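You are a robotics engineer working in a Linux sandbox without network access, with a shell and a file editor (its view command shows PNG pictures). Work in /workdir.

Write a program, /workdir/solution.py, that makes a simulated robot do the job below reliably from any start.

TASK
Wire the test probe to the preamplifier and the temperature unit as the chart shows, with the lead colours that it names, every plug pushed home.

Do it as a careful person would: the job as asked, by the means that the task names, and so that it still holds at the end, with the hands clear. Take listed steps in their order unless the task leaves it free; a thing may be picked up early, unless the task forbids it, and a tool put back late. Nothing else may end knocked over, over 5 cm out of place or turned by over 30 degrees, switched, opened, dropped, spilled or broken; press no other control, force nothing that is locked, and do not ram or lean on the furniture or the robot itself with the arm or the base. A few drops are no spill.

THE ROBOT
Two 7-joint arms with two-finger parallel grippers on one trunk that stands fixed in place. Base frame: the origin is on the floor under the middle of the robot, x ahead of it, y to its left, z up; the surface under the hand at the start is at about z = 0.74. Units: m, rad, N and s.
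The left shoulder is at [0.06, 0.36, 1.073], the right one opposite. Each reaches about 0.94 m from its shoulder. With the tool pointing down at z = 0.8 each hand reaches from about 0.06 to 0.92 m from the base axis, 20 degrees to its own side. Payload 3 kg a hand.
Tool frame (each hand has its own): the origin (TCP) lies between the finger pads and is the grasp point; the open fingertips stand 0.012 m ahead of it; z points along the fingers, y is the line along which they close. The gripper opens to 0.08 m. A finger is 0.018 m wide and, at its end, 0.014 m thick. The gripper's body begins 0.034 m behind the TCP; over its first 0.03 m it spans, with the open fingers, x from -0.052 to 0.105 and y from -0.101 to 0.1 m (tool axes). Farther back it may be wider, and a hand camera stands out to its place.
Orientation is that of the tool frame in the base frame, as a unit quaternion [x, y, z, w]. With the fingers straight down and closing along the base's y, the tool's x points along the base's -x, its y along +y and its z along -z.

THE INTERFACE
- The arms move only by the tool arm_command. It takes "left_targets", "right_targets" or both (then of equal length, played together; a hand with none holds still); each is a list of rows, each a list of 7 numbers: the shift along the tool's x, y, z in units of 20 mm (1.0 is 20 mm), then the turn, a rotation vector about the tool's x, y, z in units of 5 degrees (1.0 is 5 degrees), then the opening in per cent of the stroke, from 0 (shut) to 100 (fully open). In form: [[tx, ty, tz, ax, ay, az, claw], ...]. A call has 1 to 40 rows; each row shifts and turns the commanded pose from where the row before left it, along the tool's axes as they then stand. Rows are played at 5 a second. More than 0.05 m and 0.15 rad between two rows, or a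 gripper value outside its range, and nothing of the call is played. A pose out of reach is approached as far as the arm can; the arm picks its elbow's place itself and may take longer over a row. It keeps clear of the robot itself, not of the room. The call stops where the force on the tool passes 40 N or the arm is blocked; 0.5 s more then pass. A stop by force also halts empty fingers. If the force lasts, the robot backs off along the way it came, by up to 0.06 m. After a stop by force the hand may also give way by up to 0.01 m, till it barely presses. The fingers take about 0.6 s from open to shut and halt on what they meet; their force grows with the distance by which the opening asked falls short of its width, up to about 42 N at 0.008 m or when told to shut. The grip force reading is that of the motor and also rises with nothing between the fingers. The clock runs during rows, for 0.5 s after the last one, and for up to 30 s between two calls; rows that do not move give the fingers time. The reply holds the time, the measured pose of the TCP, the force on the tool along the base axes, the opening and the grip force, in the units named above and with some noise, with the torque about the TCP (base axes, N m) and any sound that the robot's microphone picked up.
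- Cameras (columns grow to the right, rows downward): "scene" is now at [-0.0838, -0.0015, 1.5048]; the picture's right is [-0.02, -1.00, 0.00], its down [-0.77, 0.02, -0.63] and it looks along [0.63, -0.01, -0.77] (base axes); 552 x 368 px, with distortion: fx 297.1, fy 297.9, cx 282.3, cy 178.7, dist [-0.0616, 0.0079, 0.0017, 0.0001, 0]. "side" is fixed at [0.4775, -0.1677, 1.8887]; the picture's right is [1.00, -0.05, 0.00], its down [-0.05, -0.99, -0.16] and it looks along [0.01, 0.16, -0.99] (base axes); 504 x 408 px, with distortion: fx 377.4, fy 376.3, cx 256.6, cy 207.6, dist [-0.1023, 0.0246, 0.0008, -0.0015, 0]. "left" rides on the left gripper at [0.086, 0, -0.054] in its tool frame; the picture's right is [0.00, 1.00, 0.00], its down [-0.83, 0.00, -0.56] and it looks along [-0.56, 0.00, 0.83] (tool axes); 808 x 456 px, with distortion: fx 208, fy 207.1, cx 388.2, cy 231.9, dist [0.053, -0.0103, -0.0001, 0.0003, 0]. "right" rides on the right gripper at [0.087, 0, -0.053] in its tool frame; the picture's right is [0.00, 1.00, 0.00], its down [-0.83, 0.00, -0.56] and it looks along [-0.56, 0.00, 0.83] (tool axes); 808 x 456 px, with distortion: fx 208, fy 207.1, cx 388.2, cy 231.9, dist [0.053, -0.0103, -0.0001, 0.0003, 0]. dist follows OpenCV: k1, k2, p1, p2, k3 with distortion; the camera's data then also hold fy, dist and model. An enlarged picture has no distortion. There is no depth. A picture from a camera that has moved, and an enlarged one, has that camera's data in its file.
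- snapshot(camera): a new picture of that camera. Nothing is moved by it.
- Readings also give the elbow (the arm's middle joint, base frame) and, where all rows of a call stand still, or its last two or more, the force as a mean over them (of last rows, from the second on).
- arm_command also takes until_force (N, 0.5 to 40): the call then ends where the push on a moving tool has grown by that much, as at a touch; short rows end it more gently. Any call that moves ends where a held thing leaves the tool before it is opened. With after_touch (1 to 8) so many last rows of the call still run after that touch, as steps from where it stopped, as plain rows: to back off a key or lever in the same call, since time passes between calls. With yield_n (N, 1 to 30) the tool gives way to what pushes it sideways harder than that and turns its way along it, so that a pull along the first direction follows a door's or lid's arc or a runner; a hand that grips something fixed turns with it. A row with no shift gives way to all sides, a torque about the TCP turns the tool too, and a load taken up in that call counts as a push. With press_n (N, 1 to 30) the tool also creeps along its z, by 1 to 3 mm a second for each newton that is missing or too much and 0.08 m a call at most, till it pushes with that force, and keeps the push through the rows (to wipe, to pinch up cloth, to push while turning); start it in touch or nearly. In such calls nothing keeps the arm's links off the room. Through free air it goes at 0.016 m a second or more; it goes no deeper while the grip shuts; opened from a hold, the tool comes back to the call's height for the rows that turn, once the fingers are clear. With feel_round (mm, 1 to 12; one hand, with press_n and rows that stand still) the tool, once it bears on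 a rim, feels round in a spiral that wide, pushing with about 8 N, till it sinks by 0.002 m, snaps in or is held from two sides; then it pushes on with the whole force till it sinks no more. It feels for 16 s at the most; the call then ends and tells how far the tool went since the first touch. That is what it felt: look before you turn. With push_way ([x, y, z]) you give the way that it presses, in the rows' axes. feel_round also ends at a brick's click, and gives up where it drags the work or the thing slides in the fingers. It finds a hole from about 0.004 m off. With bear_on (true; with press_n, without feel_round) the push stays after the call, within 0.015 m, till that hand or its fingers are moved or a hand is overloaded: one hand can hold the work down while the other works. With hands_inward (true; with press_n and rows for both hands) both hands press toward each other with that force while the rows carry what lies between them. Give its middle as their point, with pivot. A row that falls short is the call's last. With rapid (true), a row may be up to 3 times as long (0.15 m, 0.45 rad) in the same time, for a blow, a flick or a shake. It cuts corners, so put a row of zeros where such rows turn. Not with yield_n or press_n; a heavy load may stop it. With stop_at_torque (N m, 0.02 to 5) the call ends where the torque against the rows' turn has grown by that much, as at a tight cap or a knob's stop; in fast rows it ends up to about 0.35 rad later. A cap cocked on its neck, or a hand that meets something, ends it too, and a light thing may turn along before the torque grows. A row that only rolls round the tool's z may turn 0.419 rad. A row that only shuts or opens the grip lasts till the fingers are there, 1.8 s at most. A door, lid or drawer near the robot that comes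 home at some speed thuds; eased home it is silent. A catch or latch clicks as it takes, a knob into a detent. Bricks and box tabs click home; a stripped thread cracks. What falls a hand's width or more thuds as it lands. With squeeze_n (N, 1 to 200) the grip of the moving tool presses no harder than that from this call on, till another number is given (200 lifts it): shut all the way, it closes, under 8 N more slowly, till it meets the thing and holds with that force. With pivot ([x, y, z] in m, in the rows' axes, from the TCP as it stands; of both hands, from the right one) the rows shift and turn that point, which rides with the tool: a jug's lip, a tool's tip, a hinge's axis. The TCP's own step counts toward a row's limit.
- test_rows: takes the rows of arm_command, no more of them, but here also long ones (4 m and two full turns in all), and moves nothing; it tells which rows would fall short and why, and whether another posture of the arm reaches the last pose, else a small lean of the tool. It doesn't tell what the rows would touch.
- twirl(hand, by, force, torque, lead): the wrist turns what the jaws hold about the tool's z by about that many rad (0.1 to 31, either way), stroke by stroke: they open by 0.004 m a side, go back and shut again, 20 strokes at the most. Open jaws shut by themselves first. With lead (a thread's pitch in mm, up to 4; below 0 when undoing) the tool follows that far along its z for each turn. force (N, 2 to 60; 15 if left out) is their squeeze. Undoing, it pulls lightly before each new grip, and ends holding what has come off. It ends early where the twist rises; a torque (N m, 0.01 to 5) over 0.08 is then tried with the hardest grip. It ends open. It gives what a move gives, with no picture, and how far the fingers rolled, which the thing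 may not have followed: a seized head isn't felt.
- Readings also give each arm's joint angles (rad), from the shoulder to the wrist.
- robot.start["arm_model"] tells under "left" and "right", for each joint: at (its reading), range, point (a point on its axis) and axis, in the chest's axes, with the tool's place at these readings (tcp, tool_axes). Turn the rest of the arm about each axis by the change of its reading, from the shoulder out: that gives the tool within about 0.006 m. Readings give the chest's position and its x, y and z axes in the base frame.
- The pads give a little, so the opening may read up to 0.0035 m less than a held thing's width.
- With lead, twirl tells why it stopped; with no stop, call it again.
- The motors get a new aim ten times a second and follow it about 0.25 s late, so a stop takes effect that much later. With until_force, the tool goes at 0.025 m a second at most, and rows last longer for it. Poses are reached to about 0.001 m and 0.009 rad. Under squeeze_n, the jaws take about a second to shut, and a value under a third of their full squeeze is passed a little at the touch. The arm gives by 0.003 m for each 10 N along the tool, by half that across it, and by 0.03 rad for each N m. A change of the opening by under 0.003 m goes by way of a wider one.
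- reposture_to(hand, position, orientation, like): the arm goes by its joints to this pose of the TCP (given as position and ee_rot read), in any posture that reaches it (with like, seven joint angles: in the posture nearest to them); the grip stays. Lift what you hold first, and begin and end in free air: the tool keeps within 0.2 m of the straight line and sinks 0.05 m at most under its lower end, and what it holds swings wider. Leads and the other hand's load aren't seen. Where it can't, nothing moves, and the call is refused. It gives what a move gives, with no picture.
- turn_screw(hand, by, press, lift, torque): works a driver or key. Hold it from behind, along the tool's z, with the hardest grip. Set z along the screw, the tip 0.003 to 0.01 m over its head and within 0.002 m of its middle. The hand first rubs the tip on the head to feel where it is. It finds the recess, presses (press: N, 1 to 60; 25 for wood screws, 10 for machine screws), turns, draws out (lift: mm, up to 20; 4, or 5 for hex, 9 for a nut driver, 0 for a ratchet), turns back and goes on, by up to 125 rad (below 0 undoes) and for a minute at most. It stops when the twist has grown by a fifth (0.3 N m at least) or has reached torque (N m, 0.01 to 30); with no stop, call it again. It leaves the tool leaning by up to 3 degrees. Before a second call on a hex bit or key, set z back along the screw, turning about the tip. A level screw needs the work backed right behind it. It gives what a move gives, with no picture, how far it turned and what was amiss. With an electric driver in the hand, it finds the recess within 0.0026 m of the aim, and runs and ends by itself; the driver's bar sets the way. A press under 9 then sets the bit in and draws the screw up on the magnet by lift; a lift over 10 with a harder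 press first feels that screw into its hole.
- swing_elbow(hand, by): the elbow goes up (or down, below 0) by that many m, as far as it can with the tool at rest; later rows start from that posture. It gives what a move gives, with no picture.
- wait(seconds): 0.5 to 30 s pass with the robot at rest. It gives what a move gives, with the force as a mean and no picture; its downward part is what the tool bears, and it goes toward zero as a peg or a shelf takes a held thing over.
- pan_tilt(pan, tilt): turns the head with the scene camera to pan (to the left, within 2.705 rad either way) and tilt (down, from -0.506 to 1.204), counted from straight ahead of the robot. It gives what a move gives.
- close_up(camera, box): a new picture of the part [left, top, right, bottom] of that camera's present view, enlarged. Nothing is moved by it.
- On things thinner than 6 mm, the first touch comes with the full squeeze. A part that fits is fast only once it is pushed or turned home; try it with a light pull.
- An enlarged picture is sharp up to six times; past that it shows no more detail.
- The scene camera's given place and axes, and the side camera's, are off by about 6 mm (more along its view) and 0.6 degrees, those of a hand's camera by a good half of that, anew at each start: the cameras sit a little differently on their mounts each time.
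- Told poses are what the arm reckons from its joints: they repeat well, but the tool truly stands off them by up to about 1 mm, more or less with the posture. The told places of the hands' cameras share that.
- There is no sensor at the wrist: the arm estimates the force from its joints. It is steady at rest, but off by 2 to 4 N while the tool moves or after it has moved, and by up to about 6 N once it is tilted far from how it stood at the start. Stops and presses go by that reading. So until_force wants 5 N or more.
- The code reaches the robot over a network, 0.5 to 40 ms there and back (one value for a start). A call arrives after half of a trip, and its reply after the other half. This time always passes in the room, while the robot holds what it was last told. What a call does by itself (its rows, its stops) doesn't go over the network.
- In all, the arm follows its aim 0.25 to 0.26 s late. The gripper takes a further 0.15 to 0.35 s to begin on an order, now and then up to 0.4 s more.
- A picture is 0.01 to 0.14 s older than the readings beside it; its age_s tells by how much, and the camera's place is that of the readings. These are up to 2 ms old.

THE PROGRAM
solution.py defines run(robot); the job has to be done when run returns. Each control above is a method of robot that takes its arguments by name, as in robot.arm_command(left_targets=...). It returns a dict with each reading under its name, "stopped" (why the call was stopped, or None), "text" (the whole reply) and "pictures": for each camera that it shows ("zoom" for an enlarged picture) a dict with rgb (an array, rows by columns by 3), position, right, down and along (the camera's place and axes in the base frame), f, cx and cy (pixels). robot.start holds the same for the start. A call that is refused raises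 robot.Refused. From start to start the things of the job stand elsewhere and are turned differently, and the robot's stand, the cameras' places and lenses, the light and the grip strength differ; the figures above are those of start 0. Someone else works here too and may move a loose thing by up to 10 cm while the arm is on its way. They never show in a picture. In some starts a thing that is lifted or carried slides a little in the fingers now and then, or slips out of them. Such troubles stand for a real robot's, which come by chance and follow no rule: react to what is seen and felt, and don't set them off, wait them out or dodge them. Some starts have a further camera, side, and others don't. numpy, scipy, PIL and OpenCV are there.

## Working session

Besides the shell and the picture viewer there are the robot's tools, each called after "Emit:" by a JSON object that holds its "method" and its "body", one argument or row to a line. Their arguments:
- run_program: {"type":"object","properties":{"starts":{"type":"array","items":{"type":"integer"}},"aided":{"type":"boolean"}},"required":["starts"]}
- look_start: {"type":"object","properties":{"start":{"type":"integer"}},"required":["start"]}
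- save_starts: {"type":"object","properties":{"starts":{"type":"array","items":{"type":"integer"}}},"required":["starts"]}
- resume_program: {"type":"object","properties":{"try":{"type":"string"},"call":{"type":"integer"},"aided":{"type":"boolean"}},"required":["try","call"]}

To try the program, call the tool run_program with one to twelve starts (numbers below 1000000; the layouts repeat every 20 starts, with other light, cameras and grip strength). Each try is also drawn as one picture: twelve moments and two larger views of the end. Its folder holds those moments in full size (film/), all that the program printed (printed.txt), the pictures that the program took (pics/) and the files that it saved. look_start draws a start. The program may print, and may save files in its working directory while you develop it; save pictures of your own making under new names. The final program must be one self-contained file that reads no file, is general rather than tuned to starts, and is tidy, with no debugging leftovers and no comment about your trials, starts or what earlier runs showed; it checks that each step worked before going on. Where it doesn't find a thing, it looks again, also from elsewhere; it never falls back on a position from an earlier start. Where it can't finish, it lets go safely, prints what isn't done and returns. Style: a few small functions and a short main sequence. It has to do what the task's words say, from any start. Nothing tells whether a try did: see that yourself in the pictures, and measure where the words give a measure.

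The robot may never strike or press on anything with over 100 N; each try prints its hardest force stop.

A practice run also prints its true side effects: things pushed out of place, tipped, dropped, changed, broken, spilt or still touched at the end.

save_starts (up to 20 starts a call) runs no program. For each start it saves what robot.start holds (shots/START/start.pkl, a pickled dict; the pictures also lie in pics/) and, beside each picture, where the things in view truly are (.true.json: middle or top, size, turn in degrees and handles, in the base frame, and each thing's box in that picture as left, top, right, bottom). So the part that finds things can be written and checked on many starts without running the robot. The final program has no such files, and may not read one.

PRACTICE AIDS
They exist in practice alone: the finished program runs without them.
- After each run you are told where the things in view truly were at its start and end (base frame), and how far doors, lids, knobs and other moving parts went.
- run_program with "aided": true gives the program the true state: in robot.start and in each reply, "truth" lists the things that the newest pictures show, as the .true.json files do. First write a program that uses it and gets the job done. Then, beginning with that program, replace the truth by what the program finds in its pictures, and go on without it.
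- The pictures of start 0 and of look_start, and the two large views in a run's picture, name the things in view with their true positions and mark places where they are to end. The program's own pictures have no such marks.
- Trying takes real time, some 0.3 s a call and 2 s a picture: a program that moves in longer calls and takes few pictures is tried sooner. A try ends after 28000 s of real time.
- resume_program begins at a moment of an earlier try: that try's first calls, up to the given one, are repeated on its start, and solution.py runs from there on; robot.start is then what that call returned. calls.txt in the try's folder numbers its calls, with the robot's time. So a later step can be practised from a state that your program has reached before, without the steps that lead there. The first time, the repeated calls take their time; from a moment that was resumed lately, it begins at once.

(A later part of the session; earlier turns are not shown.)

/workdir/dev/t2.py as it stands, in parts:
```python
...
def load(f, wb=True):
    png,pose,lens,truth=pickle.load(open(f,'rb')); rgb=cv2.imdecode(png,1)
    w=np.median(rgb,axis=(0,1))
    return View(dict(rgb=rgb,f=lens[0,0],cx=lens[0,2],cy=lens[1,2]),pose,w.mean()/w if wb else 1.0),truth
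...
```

Emit:
{"method": "run_program", "body": {
  "starts": [72,73,74,75,76,77,78,79,80,81,82,90]
}}

```text
start 72: the program ran to its end; ended at 1005 s after 605 calls; force stops 0; side effects: none; picture: runs/039_start72/film.png
truly, at the start (base frame, m): blue lead middle [0.435, 0.377, 0.742]; blue plug middle [0.576, 0.41, 0.748], turned -103.0 degrees; blue plug middle [0.546, 0.283, 0.748], turned -103.0 degrees; red lead middle [0.484, 0.193, 0.743]; red plug middle [0.623, 0.237, 0.748], turned -99.0 degrees; red plug middle [0.601, 0.107, 0.748], turned -99.0 degrees; yellow lead middle [0.494, -0.062, 0.743]; yellow plug middle [0.605, 0.029, 0.748], turned -83.0 degrees; yellow plug middle [0.636, -0.1, 0.748], turned -77.0 degrees; green lead middle [0.445, -0.072, 0.743]; green plug middle [0.581, -0.029, 0.748], turned -97.0 degrees; green plug middle [0.567, -0.146, 0.748], turned -95.0 degrees; temperature unit middle [0.789, -0.161, 0.793], turned -87.0 degrees; test probe middle [0.789, 0.052, 0.88], turned -87.0 degrees
truly, at the end (base frame, m): blue lead middle [0.584, 0.155, 0.759]; blue plug middle [0.702, 0.073, 0.784], turned 95.0 degrees; blue plug middle [0.704, 0.274, 0.785], turned -85.0 degrees; red lead middle [0.577, -0.082, 0.773]; red plug middle [0.697, -0.131, 0.785], turned 93.0 degrees; red plug middle [0.707, -0.027, 0.785], turned -87.0 degrees; yellow lead middle [0.594, 0.173, 0.764]; yellow plug middle [0.7, 0.324, 0.785], turned -85.0 degrees; yellow plug middle [0.705, 0.024, 0.784], turned -88.0 degrees; green lead middle [0.577, 0.162, 0.776]; green plug middle [0.7, 0.123, 0.785], turned 93.0 degrees; green plug middle [0.709, 0.224, 0.785], turned -85.0 degrees

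start 73: the program ran to its end; ended at 1849 s after 1207 calls; force stops 1, the hardest at 42 N; side effects: none; picture: runs/039_start73/film.png
truly, at the start (base frame, m): blue lead middle [0.433, 0.291, 0.743]; blue plug middle [0.563, 0.357, 0.748], turned -90.0 degrees; blue plug middle [0.562, 0.225, 0.748], turned -90.0 degrees; red lead middle [0.474, 0.007, 0.743]; red plug middle [0.618, 0.026, 0.748], turned -109.0 degrees; red plug middle [0.574, -0.099, 0.748], turned -109.0 degrees; yellow lead middle [0.422, -0.07, 0.744]; yellow plug middle [0.562, -0.028, 0.748], turned -98.0 degrees; yellow plug middle [0.539, -0.157, 0.748], turned -101.0 degrees; green lead middle [0.481, -0.296, 0.743]; green plug middle [0.619, -0.251, 0.748], turned -99.0 degrees; green plug middle [0.599, -0.381, 0.748], turned -99.0 degrees; temperature unit middle [0.792, -0.245, 0.793], turned -87.0 degrees; test probe middle [0.763, -0.032, 0.88], turned -87.0 degrees; preamplifier middle [0.76, 0.208, 0.793], turned -90.0 degrees
truly, at the end (base frame, m): blue lead middle [0.552, 0.082, 0.758]; blue plug middle [0.67, 0.183, 0.785], turned -90.0 degrees; blue plug middle [0.677, -0.011, 0.784], turned -88.0 degrees; red lead middle [0.561, -0.162, 0.762]; red plug middle [0.68, -0.111, 0.784], turned -88.0 degrees; red plug middle [0.699, -0.214, 0.785], turned -88.0 degrees; yellow lead middle [0.601, 0.1, 0.778]; yellow plug middle [0.68, -0.061, 0.785], turned -88.0 degrees; yellow plug middle [0.67, 0.233, 0.785], turned -90.0 degrees; green lead middle [0.576, 0.059, 0.773]; green plug middle [0.67, 0.133, 0.785], turned -90.0 degrees; green plug middle [0.675, 0.038, 0.785], turned -86.0 degrees

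start 74: the program ran to its end; ended at 975 s after 550 calls; force stops 0; side effects: none; picture: runs/039_start74/film.png
truly, at the start (base frame, m): blue lead middle [0.372, 0.184, 0.743]; blue plug middle [0.5, 0.254, 0.748], turned -88.0 degrees; blue plug middle [0.504, 0.122, 0.748], turned -88.0 degrees; red lead middle [0.394, 0.029, 0.743]; red plug middle [0.54, 0.022, 0.748], turned -119.0 degrees; red plug middle [0.475, -0.093, 0.748], turned -119.0 degrees; yellow lead middle [0.421, -0.184, 0.743]; yellow plug middle [0.554, -0.124, 0.748], turned -93.0 degrees; yellow plug middle [0.547, -0.256, 0.748], turned -93.0 degrees; green lead middle [0.454, -0.389, 0.743]; green plug middle [0.597, -0.362, 0.748], turned -106.0 degrees; green plug middle [0.561, -0.489, 0.748], turned -106.0 degrees; preamplifier middle [0.696, 0.12, 0.793], turned -87.0 degrees; test probe middle [0.677, -0.139, 0.88], turned -90.0 degrees; temperature unit middle [0.722, -0.349, 0.793], turned -91.0 degrees
truly, at the end (base frame, m): blue lead middle [0.477, -0.012, 0.76]; blue plug middle [0.607, 0.09, 0.785], turned -87.0 degrees; blue plug middle [0.592, -0.115, 0.785], turned -90.0 degrees; red lead middle [0.488, -0.266, 0.779]; red plug middle [0.632, -0.312, 0.785], turned -91.0 degrees; red plug middle [0.592, -0.215, 0.784], turned 87.0 degrees; yellow lead middle [0.494, -0.02, 0.767]; yellow plug middle [0.592, -0.165, 0.785], turned 90.0 degrees; yellow plug middle [0.604, 0.14, 0.785], turned 93.0 degrees; green lead middle [0.475, -0.012, 0.758]; green plug middle [0.61, 0.04, 0.785], turned -87.0 degrees; green plug middle [0.591, -0.065, 0.785], turned -90.0 degrees; temperature unit middle [0.722, -0.349, 0.793], turned -91.0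 degrees

start 75: the program ran to its end; ended at 915 s after 551 calls; force stops 4, the hardest at 40 N; side effects: none; picture: runs/039_start75/film.png
truly, at the start (base frame, m): blue lead middle [0.311, 0.163, 0.743]; blue plug middle [0.452, 0.199, 0.748], turned -102.0 degrees; blue plug middle [0.424, 0.071, 0.748], turned -102.0 degrees; red lead middle [0.366, -0.012, 0.743]; red plug middle [0.497, 0.051, 0.748], turned -91.0 degrees; red plug middle [0.495, -0.081, 0.748], turned -91.0 degrees; yellow lead middle [0.344, -0.228, 0.743]; yellow plug middle [0.468, -0.151, 0.748], turned -85.0 degrees; yellow plug middle [0.479, -0.283, 0.748], turned -85.0 degrees; green lead middle [0.318, -0.478, 0.743]; green plug middle [0.391, -0.352, 0.748], turned -57.0 degrees; green plug middle [0.463, -0.463, 0.748], turned -57.0 degrees; wiring chart middle [0.834, 0.152, 0.903], turned -90.0 degrees; preamplifier middle [0.64, 0.104, 0.793], turned -92.0 degrees; test probe middle [0.643, -0.141, 0.88], turned -86.0 degrees; temperature unit middle [0.673, -0.383, 0.793], turned -125.0 degrees
truly, at the end (base frame, m): blue lead middle [0.433, -0.032, 0.763]; blue plug middle [0.556, -0.121, 0.785], turned 96.0 degrees; blue plug middle [0.549, 0.081, 0.785], turned -91.0 degrees; red lead middle [0.483, -0.238, 0.763]; red plug middle [0.62, -0.322, 0.785], turned 63.0 degrees; red plug middle [0.563, -0.221, 0.785], turned -86.0 degrees; yellow lead middle [0.448, -0.024, 0.77]; yellow plug middle [0.55, 0.131, 0.785], turned -92.0 degrees; yellow plug middle [0.56, -0.171, 0.785], turned -86.0 degrees; green lead middle [0.424, -0.027, 0.76]; green plug middle [0.547, 0.031, 0.785], turned -92.0 degrees; green plug middle [0.553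, -0.071, 0.785], turned -86.0 degrees; temperature unit middle [0.684, -0.394, 0.793], turned -117.0 degrees

start 76: the program ran to its end; ended at 848 s after 491 calls; force stops 0; side effects: none; picture: runs/039_start76/film.png
truly, at the start (base frame, m): blue lead middle [0.507, 0.13, 0.743]; blue plug middle [0.607, 0.236, 0.748], turned -70.0 degrees; blue plug middle [0.652, 0.112, 0.748], turned -70.0 degrees; red lead middle [0.495, -0.024, 0.744]; red plug middle [0.632, 0.022, 0.748], turned -98.0 degrees; red plug middle [0.614, -0.108, 0.748], turned -101.0 degrees; yellow lead middle [0.492, -0.109, 0.743]; yellow plug middle [0.631, -0.063, 0.748], turned -99.0 degrees; yellow plug middle [0.61, -0.194, 0.748], turned -99.0 degrees; green lead middle [0.49, -0.466, 0.743]; green plug middle [0.564, -0.341, 0.748], turned -58.0 degrees; green plug middle [0.635, -0.452, 0.748], turned -58.0 degrees; temperature unit middle [0.794, -0.353, 0.793], turned -87.0 degrees; test probe middle [0.797, -0.13, 0.88], turned -92.0 degrees
truly, at the end (base frame, m): blue lead middle [0.581, -0.004, 0.763]; blue plug middle [0.696, 0.095, 0.785], turned -88.0 degrees; blue plug middle [0.713, -0.103, 0.785], turned -92.0 degrees; red lead middle [0.58, -0.261, 0.759]; red plug middle [0.71, -0.203, 0.785], turned -92.0 degrees; red plug middle [0.702, -0.323, 0.785], turned -87.0 degrees; yellow lead middle [0.598, 0.0, 0.761]; yellow plug middle [0.711, -0.153, 0.785], turned -92.0 degrees; yellow plug middle [0.695, 0.145, 0.785], turned 91.0 degrees; green lead middle [0.579, -0.013, 0.761]; green plug middle [0.698, 0.045, 0.785], turned -88.0 degrees; green plug middle [0.714, -0.053, 0.785], turned -91.0 degrees

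start 77: the program ran to its end; ended at 1006 s after 611 calls; force stops 0; side effects: none; picture: runs/039_start77/film.png
truly, at the start (base frame, m): blue lead middle [0.372, 0.27, 0.743]; blue plug middle [0.502, 0.336, 0.748], turned -90.0 degrees; blue plug middle [0.502, 0.204, 0.748], turned -90.0 degrees; red lead middle [0.403, -0.011, 0.743]; red plug middle [0.486, 0.111, 0.748], turned -53.0 degrees; red plug middle [0.542, 0.004, 0.748], turned -59.0 degrees; yellow lead middle [0.397, -0.071, 0.746]; yellow plug middle [0.538, -0.064, 0.748], turned -112.0 degrees; yellow plug middle [0.497, -0.178, 0.748], turned -117.0 degrees; green lead middle [0.385, -0.209, 0.743]; green plug middle [0.503, -0.13, 0.748], turned -87.0 degrees; green plug middle [0.524, -0.262, 0.748], turned -85.0 degrees; preamplifier middle [0.691, 0.215, 0.793], turned -90.0 degrees; wiring chart middle [0.894, 0.237, 0.903], turned -91.0 degrees; temperature unit middle [0.698, -0.256, 0.793], turned -92.0 degrees; test probe middle [0.706, -0.03, 0.88], turned -92.0 degrees
truly, at the end (base frame, m): blue lead middle [0.488, 0.09, 0.76]; blue plug middle [0.601, 0.19, 0.785], turned -90.0 degrees; blue plug middle [0.622, -0.002, 0.785], turned -92.0 degrees; red lead middle [0.488, -0.151, 0.759]; red plug middle [0.618, -0.102, 0.785], turned -92.0 degrees; red plug middle [0.61, -0.218, 0.785], turned -92.0 degrees; yellow lead middle [0.5, 0.092, 0.765]; yellow plug middle [0.601, 0.24, 0.785], turned -90.0 degrees; yellow plug middle [0.62, -0.052, 0.785], turned -92.0 degrees; green lead middle [0.487, 0.094, 0.757]; green plug middle [0.601, 0.14, 0.785], turned -90.0 degrees; green plug middle [0.624, 0.048, 0.785], turned -92.0 degrees;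 temperature unit middle [0.699, -0.256, 0.793], turned -92.0 degrees

start 78: the program ran to its end; ended at 870 s after 512 calls; force stops 0; side effects: none; picture: runs/039_start78/film.png
truly, at the start (base frame, m): blue lead middle [0.358, 0.134, 0.743]; blue plug middle [0.469, 0.228, 0.748], turned -77.0 degrees; blue plug middle [0.499, 0.1, 0.748], turned -77.0 degrees; red lead middle [0.347, -0.106, 0.743]; red plug middle [0.476, -0.039, 0.748], turned -89.0 degrees; red plug middle [0.477, -0.171, 0.748], turned -89.0 degrees; yellow lead middle [0.39, -0.174, 0.744]; yellow plug middle [0.527, -0.124, 0.748], turned -98.0 degrees; yellow plug middle [0.51, -0.256, 0.748], turned -97.0 degrees; green lead middle [0.33, -0.358, 0.742]; green plug middle [0.438, -0.261, 0.748], turned -75.0 degrees; green plug middle [0.472, -0.387, 0.748], turned -75.0 degrees; preamplifier middle [0.689, 0.136, 0.793], turned -86.0 degrees; test probe middle [0.693, -0.125, 0.88], turned -82.0 degrees; temperature unit middle [0.73, -0.383, 0.793], turned -114.0 degrees; wiring chart middle [0.896, 0.141, 0.903], turned -91.0 degrees
truly, at the end (base frame, m): blue lead middle [0.484, -0.013, 0.758]; blue plug middle [0.601, 0.104, 0.785], turned -86.0 degrees; blue plug middle [0.605, -0.112, 0.785], turned -82.0 degrees; red lead middle [0.541, -0.217, 0.758]; red plug middle [0.662, -0.314, 0.784], turned -119.0 degrees; red plug middle [0.62, -0.211, 0.785], turned -81.0 degrees; yellow lead middle [0.505, -0.008, 0.76]; yellow plug middle [0.613, -0.162, 0.785], turned -82.0 degrees; yellow plug middle [0.597, 0.154, 0.785], turned 95.0 degrees; green lead middle [0.475, -0.014, 0.76]; green plug middle [0.605, 0.054, 0.785], turned -85.0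 degrees; green plug middle [0.598, -0.063, 0.785], turned -82.0 degrees; temperature unit middle [0.73, -0.383, 0.793], turned -114.0 degrees

start 79: the program ran to its end; ended at 969 s after 550 calls; force stops 2, the hardest at 40 N; side effects: none; picture: runs/039_start79/film.png
truly, at the start (base frame, m): blue lead middle [0.398, 0.218, 0.743]; blue plug middle [0.542, 0.205, 0.748], turned -122.0 degrees; blue plug middle [0.473, 0.093, 0.748], turned -122.0 degrees; red lead middle [0.464, -0.009, 0.744]; red plug middle [0.575, 0.074, 0.748], turned -83.0 degrees; red plug middle [0.609, -0.052, 0.748], turned -81.0 degrees; yellow lead middle [0.494, -0.143, 0.745]; yellow plug middle [0.633, -0.147, 0.748], turned -121.0 degrees; yellow plug middle [0.578, -0.269, 0.748], turned -119.0 degrees; green lead middle [0.478, -0.44, 0.743]; green plug middle [0.575, -0.332, 0.748], turned -69.0 degrees; green plug middle [0.623, -0.455, 0.748], turned -69.0 degrees; preamplifier middle [0.741, 0.111, 0.793], turned -83.0 degrees
truly, at the end (base frame, m): blue lead middle [0.55, -0.034, 0.78]; blue plug middle [0.674, -0.118, 0.785], turned 87.0 degrees; blue plug middle [0.654, 0.075, 0.785], turned -83.0 degrees; red lead middle [0.577, -0.274, 0.776]; red plug middle [0.73, -0.322, 0.785], turned 71.0 degrees; red plug middle [0.668, -0.218, 0.785], turned -93.0 degrees; yellow lead middle [0.549, -0.03, 0.763]; yellow plug middle [0.648, 0.125, 0.785], turned -83.0 degrees; yellow plug middle [0.671, -0.168, 0.784], turned -94.0 degrees; green lead middle [0.556, -0.015, 0.762]; green plug middle [0.678, -0.068, 0.785], turned -95.0 degrees; green plug middle [0.66, 0.025, 0.785], turned -82.0 degrees

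start 80: the program ran to its end; ended at 834 s after 484 calls; force stops 0; side effects: none; picture: runs/039_start80/film.png
truly, at the start (base frame, m): blue lead middle [0.381, 0.193, 0.743]; blue plug middle [0.485, 0.294, 0.748], turned -73.0 degrees; blue plug middle [0.525, 0.169, 0.748], turned -73.0 degrees; red lead middle [0.399, 0.036, 0.743]; red plug middle [0.539, 0.076, 0.748], turned -101.0 degrees; red plug middle [0.513, -0.054, 0.748], turned -102.0 degrees; yellow lead middle [0.363, -0.054, 0.744]; yellow plug middle [0.497, -0.01, 0.748], turned -100.0 degrees; yellow plug middle [0.484, -0.141, 0.748], turned -99.0 degrees; green lead middle [0.413, -0.199, 0.743]; green plug middle [0.562, -0.177, 0.748], turned -113.0 degrees; green plug middle [0.511, -0.298, 0.748], turned -113.0 degrees; preamplifier middle [0.699, 0.181, 0.793], turned -82.0 degrees; test probe middle [0.707, -0.088, 0.88], turned -85.0 degrees; temperature unit middle [0.724, -0.322, 0.793], turned -105.0 degrees; wiring chart middle [0.899, 0.19, 0.903], turned -90.0 degrees
truly, at the end (base frame, m): blue lead middle [0.496, 0.029, 0.757]; blue plug middle [0.613, 0.144, 0.785], turned -83.0 degrees; blue plug middle [0.62, -0.07, 0.784], turned -85.0 degrees; red lead middle [0.512, -0.223, 0.759]; red plug middle [0.629, -0.17, 0.785], turned -85.0 degrees; red plug middle [0.646, -0.265, 0.785], turned -105.0 degrees; yellow lead middle [0.512, 0.026, 0.758]; yellow plug middle [0.606, 0.193, 0.784], turned -81.0 degrees; yellow plug middle [0.625, -0.12, 0.785], turned -85.0 degrees; green lead middle [0.491, 0.018, 0.76]; green plug middle [0.62, 0.094, 0.785], turned -82.0 degrees; green plug middle [0.615, -0.021, 0.785], turned -85.0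 degrees; temperature unit middle [0.724, -0.322, 0.793], turned -105.0 degrees

start 81: the program ran to its end; ended at 1164 s after 694 calls; force stops 0; side effects: none; picture: runs/039_start81/film.png
truly, at the start (base frame, m): blue lead middle [0.326, 0.208, 0.744]; blue plug middle [0.454, 0.279, 0.748], turned -88.0 degrees; blue plug middle [0.458, 0.148, 0.748], turned -88.0 degrees; red lead middle [0.371, 0.117, 0.743]; red plug middle [0.501, 0.183, 0.748], turned -90.0 degrees; red plug middle [0.501, 0.051, 0.748], turned -90.0 degrees; yellow lead middle [0.412, -0.161, 0.744]; yellow plug middle [0.476, -0.028, 0.748], turned -54.0 degrees; yellow plug middle [0.554, -0.136, 0.748], turned -54.0 degrees; green lead middle [0.409, -0.252, 0.743]; green plug middle [0.537, -0.183, 0.748], turned -88.0 degrees; green plug middle [0.541, -0.315, 0.748], turned -89.0 degrees; preamplifier middle [0.707, 0.287, 0.793], turned -89.0 degrees; temperature unit middle [0.693, -0.233, 0.793], turned -104.0 degrees; test probe middle [0.705, 0.015, 0.88], turned -90.0 degrees; wiring chart middle [0.896, 0.305, 0.903], turned -90.0 degrees
truly, at the end (base frame, m): blue lead middle [0.498, 0.137, 0.765]; blue plug middle [0.62, 0.04, 0.784], turned 91.0 degrees; blue plug middle [0.617, 0.259, 0.784], turned -88.0 degrees; red lead middle [0.491, -0.099, 0.759]; red plug middle [0.62, -0.06, 0.785], turned -90.0 degrees; red plug middle [0.613, -0.178, 0.785], turned -103.0 degrees; yellow lead middle [0.513, 0.148, 0.785]; yellow plug middle [0.614, 0.309, 0.785], turned -88.0 degrees; yellow plug middle [0.62, -0.01, 0.784], turned -89.0 degrees; green lead middle [0.505, 0.122, 0.772]; green plug middle [0.62, 0.09, 0.785], turned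 90.0 degrees; green plug middle [0.618, 0.209, 0.786], turned -88.0 degrees; preamplifier middle [0.707, 0.287, 0.793], turned -89.0 degrees

start 82: the program ran to its end; ended at 954 s after 564 calls; force stops 0; side effects: none; picture: runs/039_start82/film.png
truly, at the start (base frame, m): blue lead middle [0.311, 0.259, 0.743]; blue plug middle [0.447, 0.31, 0.748], turned -96.0 degrees; blue plug middle [0.433, 0.18, 0.748], turned -96.0 degrees; red lead middle [0.384, 0.001, 0.744]; red plug middle [0.526, 0.049, 0.748], turned -97.0 degrees; red plug middle [0.497, -0.087, 0.748], turned -99.0 degrees; yellow lead middle [0.378, -0.137, 0.743]; yellow plug middle [0.48, -0.031, 0.748], turned -72.0 degrees; yellow plug middle [0.522, -0.161, 0.748], turned -72.0 degrees; green lead middle [0.32, -0.238, 0.744]; green plug middle [0.463, -0.218, 0.748], turned -109.0 degrees; green plug middle [0.421, -0.343, 0.748], turned -109.0 degrees; wiring chart middle [0.847, 0.207, 0.903], turned -91.0 degrees; preamplifier middle [0.643, 0.243, 0.793], turned -81.0 degrees; temperature unit middle [0.668, -0.256, 0.793], turned -98.0 degrees; test probe middle [0.664, -0.012, 0.88], turned -91.0 degrees
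truly, at the end (base frame, m): blue lead middle [0.446, 0.097, 0.757]; blue plug middle [0.558, 0.204, 0.785], turned -81.0 degrees; blue plug middle [0.578, 0.015, 0.784], turned -91.0 degrees; red lead middle [0.454, -0.136, 0.759]; red plug middle [0.577, -0.085, 0.785], turned -92.0 degrees; red plug middle [0.583, -0.21, 0.785], turned -98.0 degrees; yellow lead middle [0.453, 0.102, 0.76]; yellow plug middle [0.55, 0.253, 0.785], turned -80.0 degrees; yellow plug middle [0.578, -0.035, 0.785], turned -92.0 degrees; green lead middle [0.447, 0.087, 0.765]; green plug middle [0.58, 0.065, 0.785], turned 89.0 degrees; green plug middle [0.566, 0.154, 0.785], turned 100.0 degrees; preamplifier middle [0.643, 0.243, 0.793], turned -81.0 degrees; temperature unit middle [0.668, -0.256, 0.793], turned -98.0 degrees

start 90: the program ran to its end; ended at 875 s after 521 calls; force stops 0; side effects: none; picture: runs/039_start90/film.png
truly, at the start (base frame, m): blue lead middle [0.27, 0.157, 0.741]; blue plug middle [0.415, 0.153, 0.748], turned -118.0 degrees; blue plug middle [0.353, 0.038, 0.748], turned -118.0 degrees; red lead middle [0.329, -0.017, 0.743]; red plug middle [0.444, 0.073, 0.748], turned -79.0 degrees; red plug middle [0.469, -0.056, 0.748], turned -79.0 degrees; yellow lead middle [0.355, -0.155, 0.743]; yellow plug middle [0.492, -0.106, 0.748], turned -97.0 degrees; yellow plug middle [0.476, -0.237, 0.748], turned -97.0 degrees; green lead middle [0.422, -0.386, 0.743]; green plug middle [0.558, -0.334, 0.748], turned -96.0 degrees; green plug middle [0.545, -0.465, 0.748], turned -96.0 degrees; temperature unit middle [0.737, -0.306, 0.793], turned -100.0 degrees; test probe middle [0.655, -0.085, 0.88], turned -90.0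 degrees; preamplifier middle [0.639, 0.166, 0.793], turned -90.0 degrees
truly, at the end (base frame, m): blue lead middle [0.438, 0.03, 0.759]; blue plug middle [0.57, -0.06, 0.785], turned 91.0 degrees; blue plug middle [0.548, 0.14, 0.785], turned -90.0 degrees; red lead middle [0.499, -0.194, 0.767]; red plug middle [0.654, -0.256, 0.785], turned -100.0 degrees; red plug middle [0.57, -0.161, 0.785], turned -89.0 degrees; yellow lead middle [0.452, 0.033, 0.762]; yellow plug middle [0.548, 0.19, 0.785], turned -89.0 degrees; yellow plug middle [0.57, -0.11, 0.785], turned -91.0 degrees; green lead middle [0.433, 0.032, 0.762]; green plug middle [0.549, 0.09, 0.785], turned -89.0 degrees; green plug middle [0.57, -0.01, 0.785], turned -90.0 degrees
```

```bash
cd /workdir && cat > dev/ends.py <<'E'
import cv2,numpy as np,glob,os,sys
rows=[]
for r in sorted(glob.glob(f'runs/{sys.argv[1]}_start*'), key=lambda r:int(r.split('start')[1])):
    fs=sorted(glob.glob(r+'/pics/*_zoom.png'),key=lambda f:int(os.path.basename(f).split('_')[0]))[-3:]
    ims=[cv2.resize(cv2.imread(f)[::-1,::-1][110:410,100:708],(260,128),interpolation=cv2.INTER_AREA) for f in fs]
    im=np.ascontiguousarray(np.hstack(ims)); cv2.putText(im,r.split('start')[1],(2,122),0,0.6,(255,0,255),2); rows.append(cv2.copyMakeBorder(im,0,3,0,6,0))
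    if os.path.getsize(r+'/printed.txt'): print(r, open(r+'/printed.txt').read())
while len(rows)%2: rows.append(rows[0]*0)
cv2.imwrite('v/m.jpg',np.vstack([np.hstack(rows[i:i+2]) for i in range(0,len(rows),2)]),[1,93])
E
python3 dev/ends.py 039; grep -v -E "arm_command$|test_rows$|close_up$|reposture_to$" runs/039_start73/calls.txt | cut -c1-200 | head -20; head -3 runs/039_start73/calls.txt
```

```text
1 0.1 s test_rows
2 1.4 s arm_command
3 1.4 s test_rows
```

View /workdir/v/m.jpg

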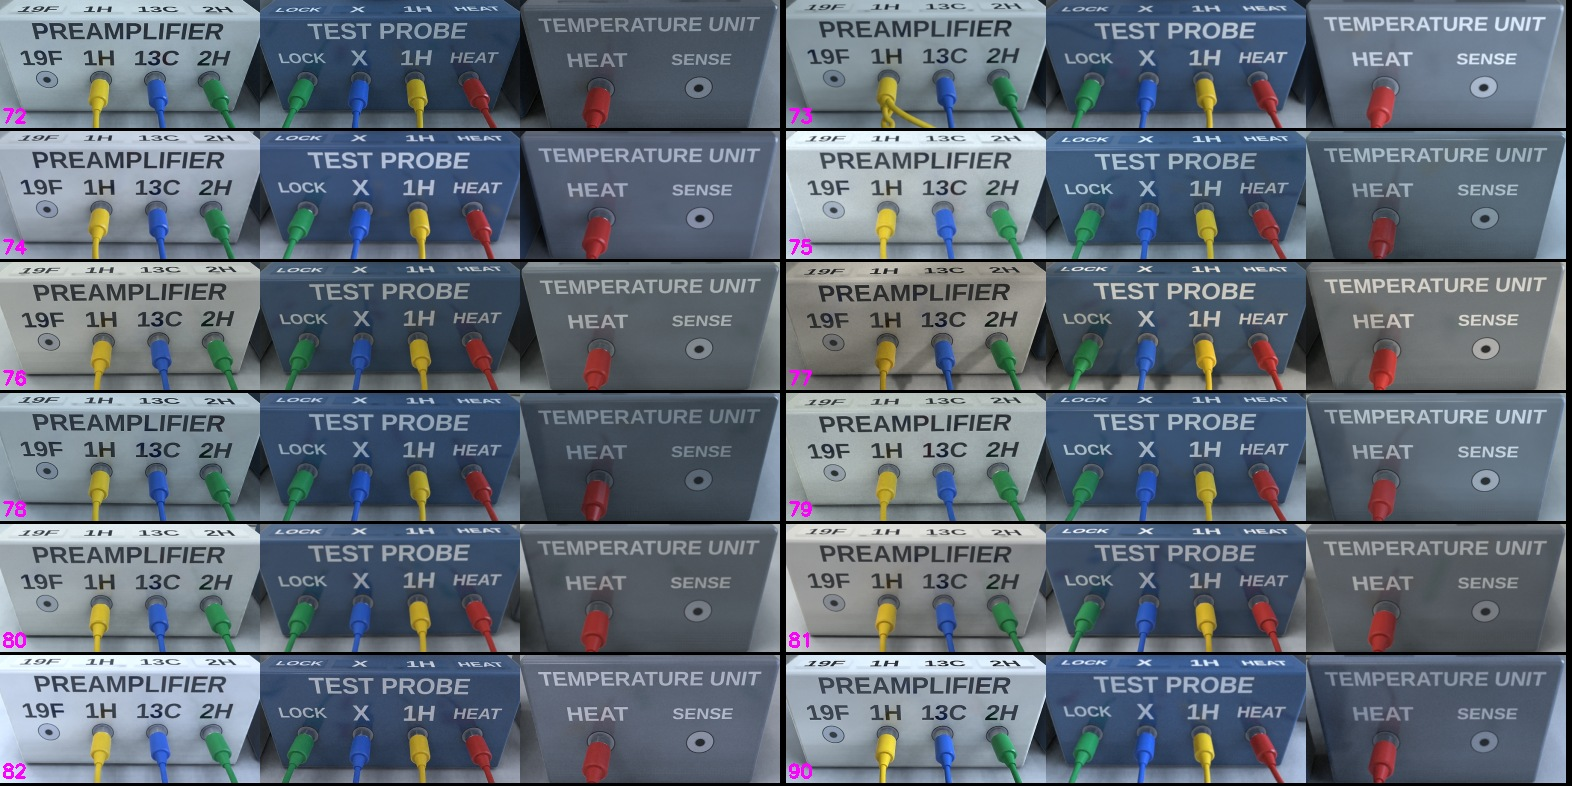

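View /workdir/runs/039_start73/film.png

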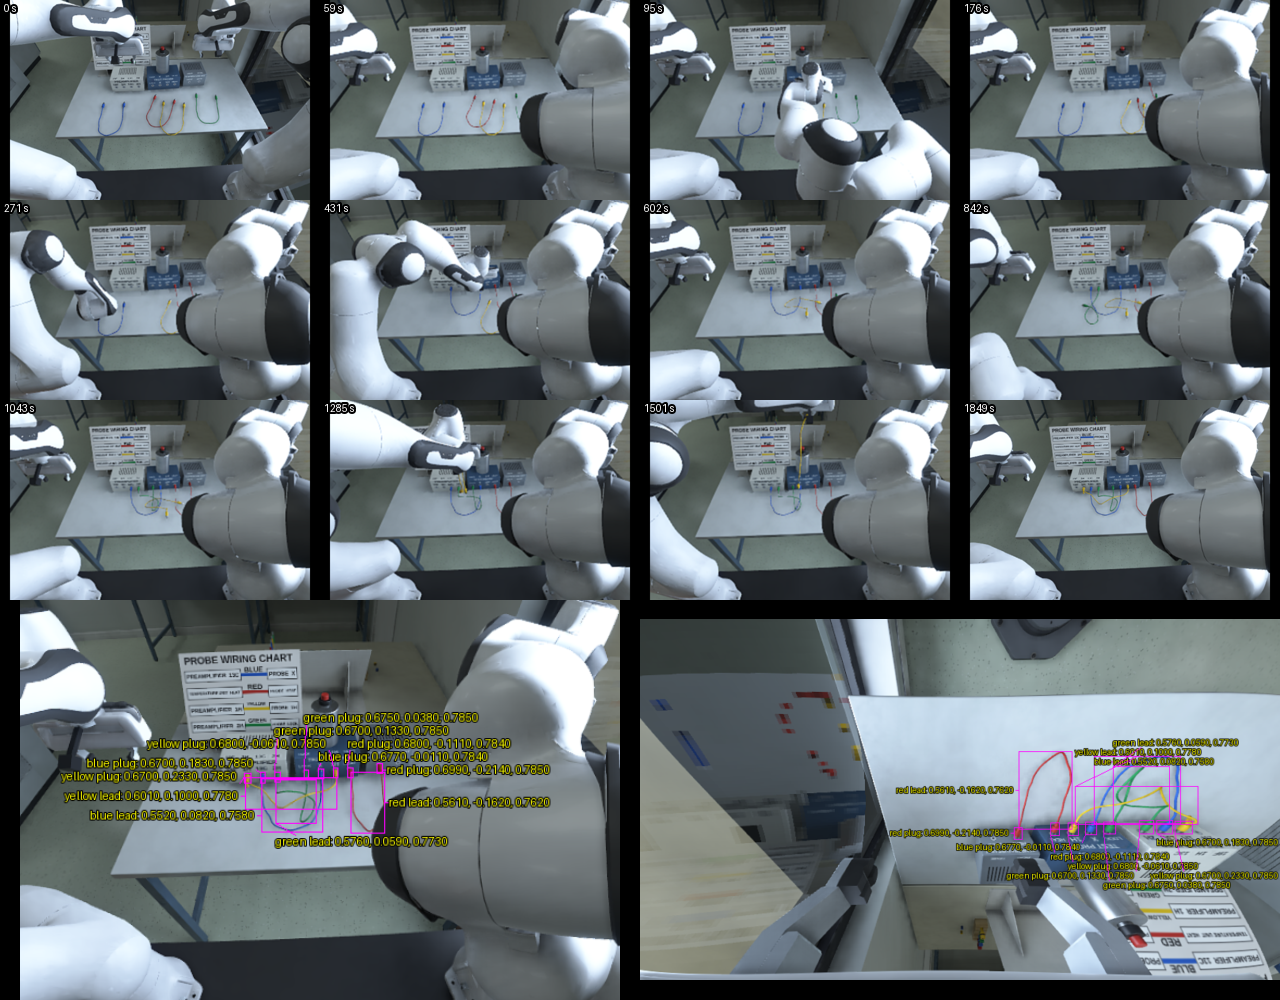

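```bash
cd /workdir && python3 - <<'E'
import cv2,numpy as np,glob,os,json
r='runs/039_start73'
fs=sorted(glob.glob(r+'/pics/*_zoom.png'),key=lambda f:int(os.path.basename(f).split('_')[0]))
calls=[l.split() for l in open(r+'/calls.txt') if 'close_up' in l]
print(len(fs),len(calls))
out=[]
for f,c in zip(fs,calls):
    j=json.load(open(f[:-4]+'.json')); p=j['position']; a=j['along']
    kind='S' if p[2]>1.04 else 'b' if a[0]>0.8 and p[2]>0.9 else 'i' if a[0]>0.75 and 0.8<p[2]<0.83 else 'g'
    out.append(f"{os.path.basename(f).split('_')[0]}{kind}@{float(c[1]):.0f}({p[0]:.2f},{p[1]:.2f},{p[2]:.2f})" if kind!='S' else f"{os.path.basename(f).split('_')[0]}S")
print(' '.join(out[24:]))
E
```

```text
134 134
216b@330(0.51,0.18,0.92) 220i@338(0.54,0.18,0.81) 246S 252S 260g@382(0.54,0.03,0.89) 262i@386(0.54,0.03,0.82) 271b@400(0.52,-0.02,0.92) 275i@407(0.55,-0.02,0.81) 303S 308S 316g@454(0.43,-0.14,0.89) 319i@458(0.43,-0.14,0.82) 334b@522(0.52,-0.07,0.92) 338i@529(0.55,-0.07,0.81) 350S 355S 404g@579(0.55,0.04,0.89) 413S 418S 467g@611(0.45,-0.36,0.93) 491S 496S 506g@711(0.49,-0.07,0.89) 514S 519S 561g@743(0.49,-0.08,0.89) 563i@746(0.50,-0.09,0.82) 578b@811(0.51,0.13,0.92) 582i@818(0.54,0.13,0.81) 608S 613S 621g@867(0.46,0.17,0.89) 623i@871(0.46,0.17,0.81) 632b@892(0.52,0.03,0.92) 636i@899(0.54,0.03,0.81) 659S 664S 673g@948(0.52,0.05,0.89) 680S 685S 693g@975(0.54,0.07,0.92) 702S 707S 718g@999(0.50,-0.05,0.89) 725S 730S 738g@1024(0.52,0.05,0.89) 745S 750S 759g@1047(0.46,0.07,0.92) 766S 771S 781g@1068(0.50,-0.04,0.89) 788S 793S 801g@1091(0.52,0.05,0.89) 809S 814S 822g@1115(0.46,-0.14,0.93) 831S 836S 846g@1138(0.50,-0.05,0.89) 853S 858S 867g@1162(0.52,0.05,0.89) 874S 879S 887g@1188(0.54,0.07,0.93) 894S 899S 909g@1214(0.50,-0.05,0.89) 917S 922S 930g@1236(0.46,0.07,0.93) 955S 960S 968g@1327(0.42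,0.15,0.89) 975S 980S 988g@1347(0.42,0.15,0.89) 990g@1351(0.42,0.15,0.82) 1004b@1412(0.51,0.23,0.92) 1008i@1419(0.54,0.23,0.81) 1035S 1040S 1047b@1459(0.51,0.23,0.92) 1061b@1529(0.51,0.23,0.92) 1065i@1537(0.54,0.23,0.81) 1081b@1558(0.51,0.23,0.92) 1085i@1565(0.54,0.23,0.81) 1108S 1113S 1121g@1618(0.46,0.03,0.89) 1128S 1133S 1141g@1638(0.46,0.02,0.89) 1150S 1155S 1162b@1657(0.51,0.23,0.92) 1176b@1716(0.51,0.23,0.92) 1180i@1724(0.54,0.23,0.81) 1206S 1211S 1219g@1765(0.50,0.33,0.89) 1221i@1769(0.50,0.33,0.82) 1230b@1797(0.52,-0.07,0.92) 1234i@1805(0.55,-0.07,0.81) 1259b@1834(0.51,0.21,0.92) 1264b@1841(0.52,-0.04,0.92) 1269b@1846(0.54,-0.26,0.92)
```

```bash
cd /workdir && cat > dev/zs.py <<'E'
import cv2,numpy as np,sys
r,cols,w=sys.argv[1],int(sys.argv[2]),int(sys.argv[3]); ims=[]
for n in sys.argv[4].split(','):
    p=cv2.imread(f'runs/{r}/pics/{int(n):03d}_zoom.png'); s=min(w/p.shape[1],w*0.565/p.shape[0]); p=cv2.resize(p,None,fx=s,fy=s,interpolation=cv2.INTER_AREA)[::-1,::-1]
    im=np.zeros((int(w*0.565)+2,w+2,3),np.uint8); im[:p.shape[0],:p.shape[1]]=p[:im.shape[0],:im.shape[1]]; cv2.putText(im,n,(4,16),0,0.5,(255,0,255),1); ims.append(im)
while len(ims)%cols: ims.append(ims[0]*0)
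cv2.imwrite('v/m.jpg',np.vstack([np.hstack(ims[i:i+cols]) for i in range(0,len(ims),cols)]))
E
python3 dev/zs.py 039_start73 4 390 316,338,355,418,496,608,659,673,693,718,822,930,955,1008,1035,1065,1108,1121,1150,1206
```

```text
(no output)
```

View /workdir/v/m.jpg

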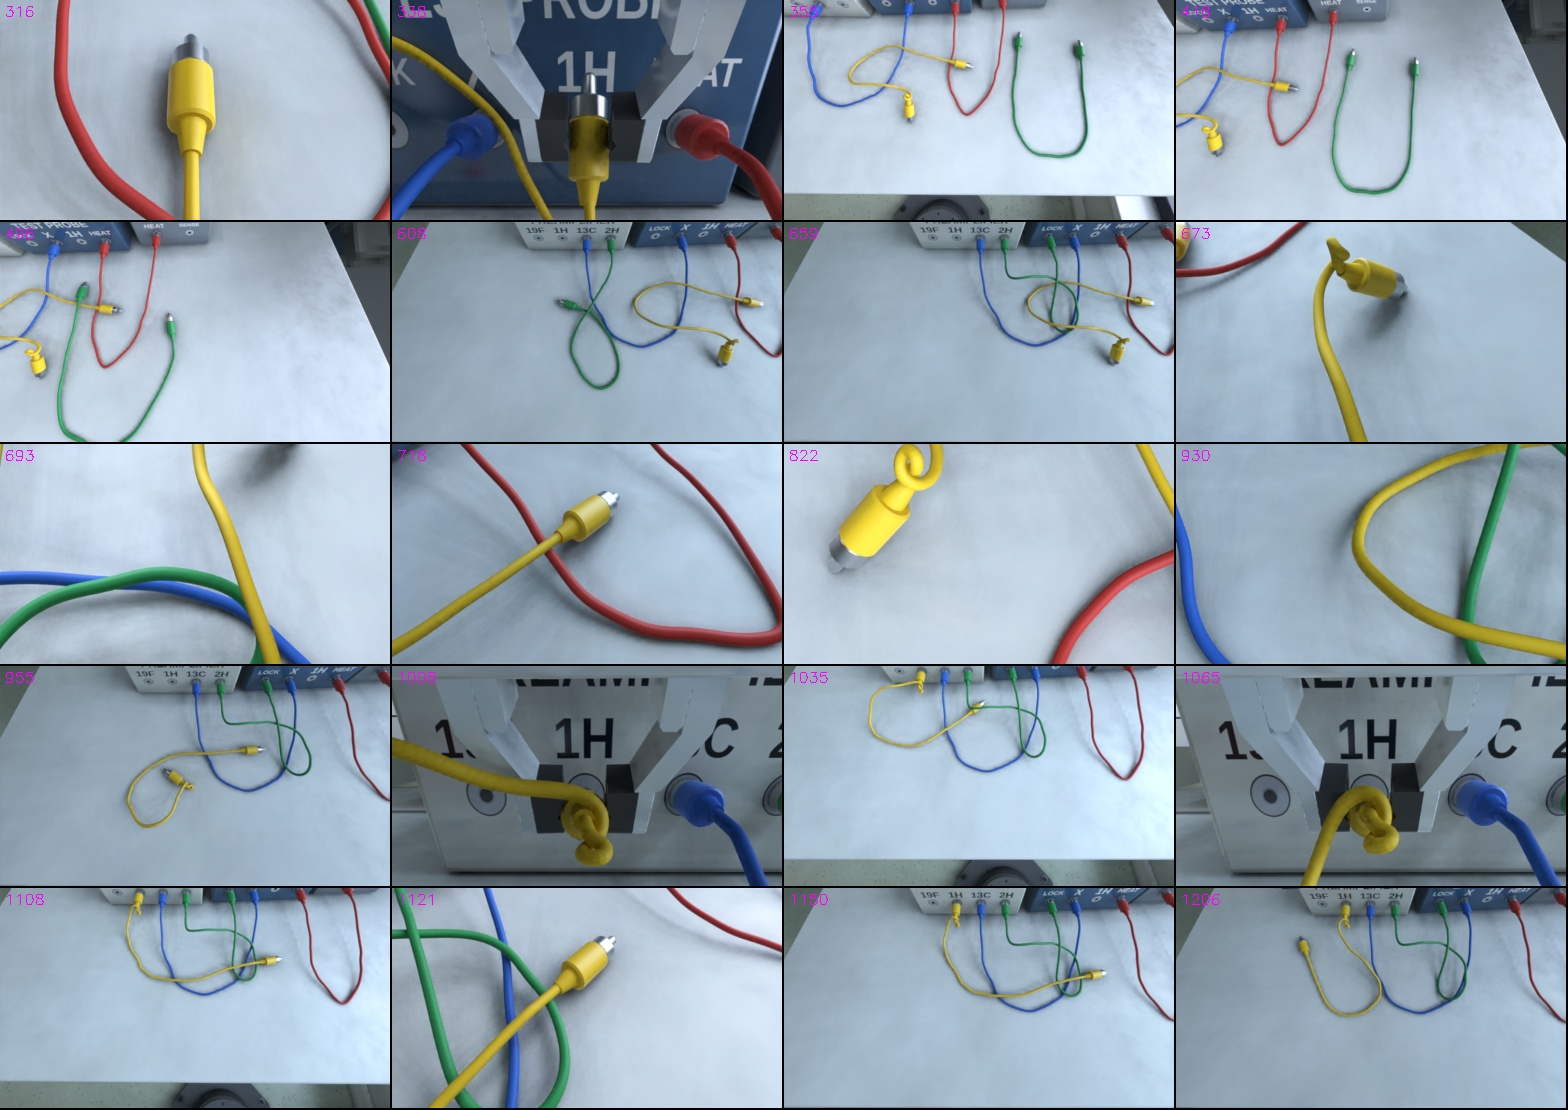

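```bash
cd /workdir && cp solution.py dev/sol039.py && awk '$2>450 && $2<545' runs/039_start73/calls.txt | tr '\n' ';' && cat > solution.py <<'E'
def run(robot):
    for cam in robot.start.get("pictures", {}) or ["scene"]:
        pass
    for cam in ("scene", "left", "right", "side"):
        try: robot.snapshot(camera=cam)
        except robot.Refused as e: print(cam, e)
    print(robot.start["left_position"], robot.start["right_position"])
    r = robot.wait(seconds=0.5)
    print([(t["name"], t["centre"]) for t in robot.snapshot(camera="scene").get("truth", []) if "yellow" in t["name"]])
E
```

```text
276 451.6 s arm_command;277 453.8 s arm_command;278 453.9 s close_up;279 457.5 s arm_command;280 457.6 s close_up;281 459.3 s arm_command;282 460.1 s arm_command;283 461.6 s arm_command;284 462.9 s arm_command;285 464.5 s arm_command;286 469.6 s arm_command;287 486.1 s arm_command;288 497.9 s arm_command;289 500.8 s arm_command;290 509.0 s arm_command;291 515.2 s arm_command;292 521.6 s arm_command;293 521.6 s close_up;294 524.2 s arm_command;295 527.6 s arm_command;296 529.1 s arm_command;297 529.1 s close_up;298 533.0 s arm_command;299 538.2 s arm_command;300 542.9 s arm_command;301 544.2 s arm_command;
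```

Emit:
{"method": "resume_program", "body": {
  "try": "039_start73",
  "call": 293,
  "aided": true
}}

```text
start 73: the program ran to its end; ended at 523 s after 6 calls; force stops 0; side effects: coax yellow b is still touched; picture: runs/040_start73/film.png
truly, at the start (base frame, m): blue lead middle [0.433, 0.291, 0.743]; blue plug middle [0.563, 0.357, 0.748], turned -90.0 degrees; blue plug middle [0.562, 0.225, 0.748], turned -90.0 degrees; red lead middle [0.474, 0.007, 0.743]; red plug middle [0.618, 0.026, 0.748], turned -109.0 degrees; red plug middle [0.574, -0.099, 0.748], turned -109.0 degrees; yellow lead middle [0.422, -0.07, 0.744]; yellow plug middle [0.562, -0.028, 0.748], turned -98.0 degrees; yellow plug middle [0.539, -0.157, 0.748], turned -101.0 degrees; green lead middle [0.481, -0.296, 0.743]; green plug middle [0.619, -0.251, 0.748], turned -99.0 degrees; green plug middle [0.599, -0.381, 0.748], turned -99.0 degrees; temperature unit middle [0.792, -0.245, 0.793], turned -87.0 degrees; test probe middle [0.763, -0.032, 0.88], turned -87.0 degrees; preamplifier middle [0.76, 0.208, 0.793], turned -90.0 degrees
truly, at the end (base frame, m): blue lead middle [0.552, 0.085, 0.757]; blue plug middle [0.67, 0.183, 0.785], turned -90.0 degrees; blue plug middle [0.677, -0.011, 0.785], turned -88.0 degrees; red lead middle [0.562, -0.157, 0.761]; red plug middle [0.68, -0.111, 0.785], turned -87.0 degrees; red plug middle [0.699, -0.214, 0.785], turned -88.0 degrees; yellow lead middle [0.625, -0.01, 0.789]; yellow plug middle [0.56, -0.128, 0.754], turned 173.0 degrees; yellow plug middle [0.63, -0.064, 0.896], turned -76.0 degrees; green lead middle [0.481, -0.296, 0.743]; green plug middle [0.619, -0.251, 0.748],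 turned -99.0 degrees; green plug middle [0.599, -0.381, 0.748], turned -99.0 degrees; test probe middle [0.763, -0.032, 0.88], turned -87.0 degrees; temperature unit middle [0.792, -0.245, 0.793], turned -87.0 degrees; preamplifier middle [0.76, 0.208, 0.793], turned -90.0 degrees
[0.4203, 0.4298, 1.1003] [0.619, -0.0645, 0.9041]
[('yellow lead', [0.625, -0.01, 0.789]), ('yellow plug', [0.56, -0.128, 0.754]), ('yellow plug', [0.63, -0.064, 0.896])]
```

```bash
cd /workdir && cp dev/sol039.py solution.py && md5sum solution.py && ls runs/040_start73/pics && python3 dev/zs.py 039_start73 2 640 319,334
```

```text
d2183135775df9b4295236799acb2b43  solution.py
335_zoom.json
335_zoom.png
336_scene.json
336_scene.png
337_left.json
337_left.png
338_right.json
338_right.png
339_side.json
339_side.png
341_scene.json
341_scene.png
```

```bash
cd /workdir && python3 - <<'E'
import cv2,numpy as np
P='runs/040_start73/pics/'
a=cv2.imread(P+'338_right.png')[::-1,::-1]; b=cv2.imread(P+'339_side.png'); c=cv2.imread(P+'337_left.png')[::-1,::-1]; d=cv2.imread('runs/039_start73/pics/334_zoom.png')[::-1,::-1]
r=lambda p:cv2.resize(p,(720,406))
cv2.imwrite('v/m.jpg',np.vstack([np.hstack([r(a),r(d)]),np.hstack([r(b[60:260,200:500]),r(c[100:330,400:808])])]))
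E
```

```text
(no output)
```

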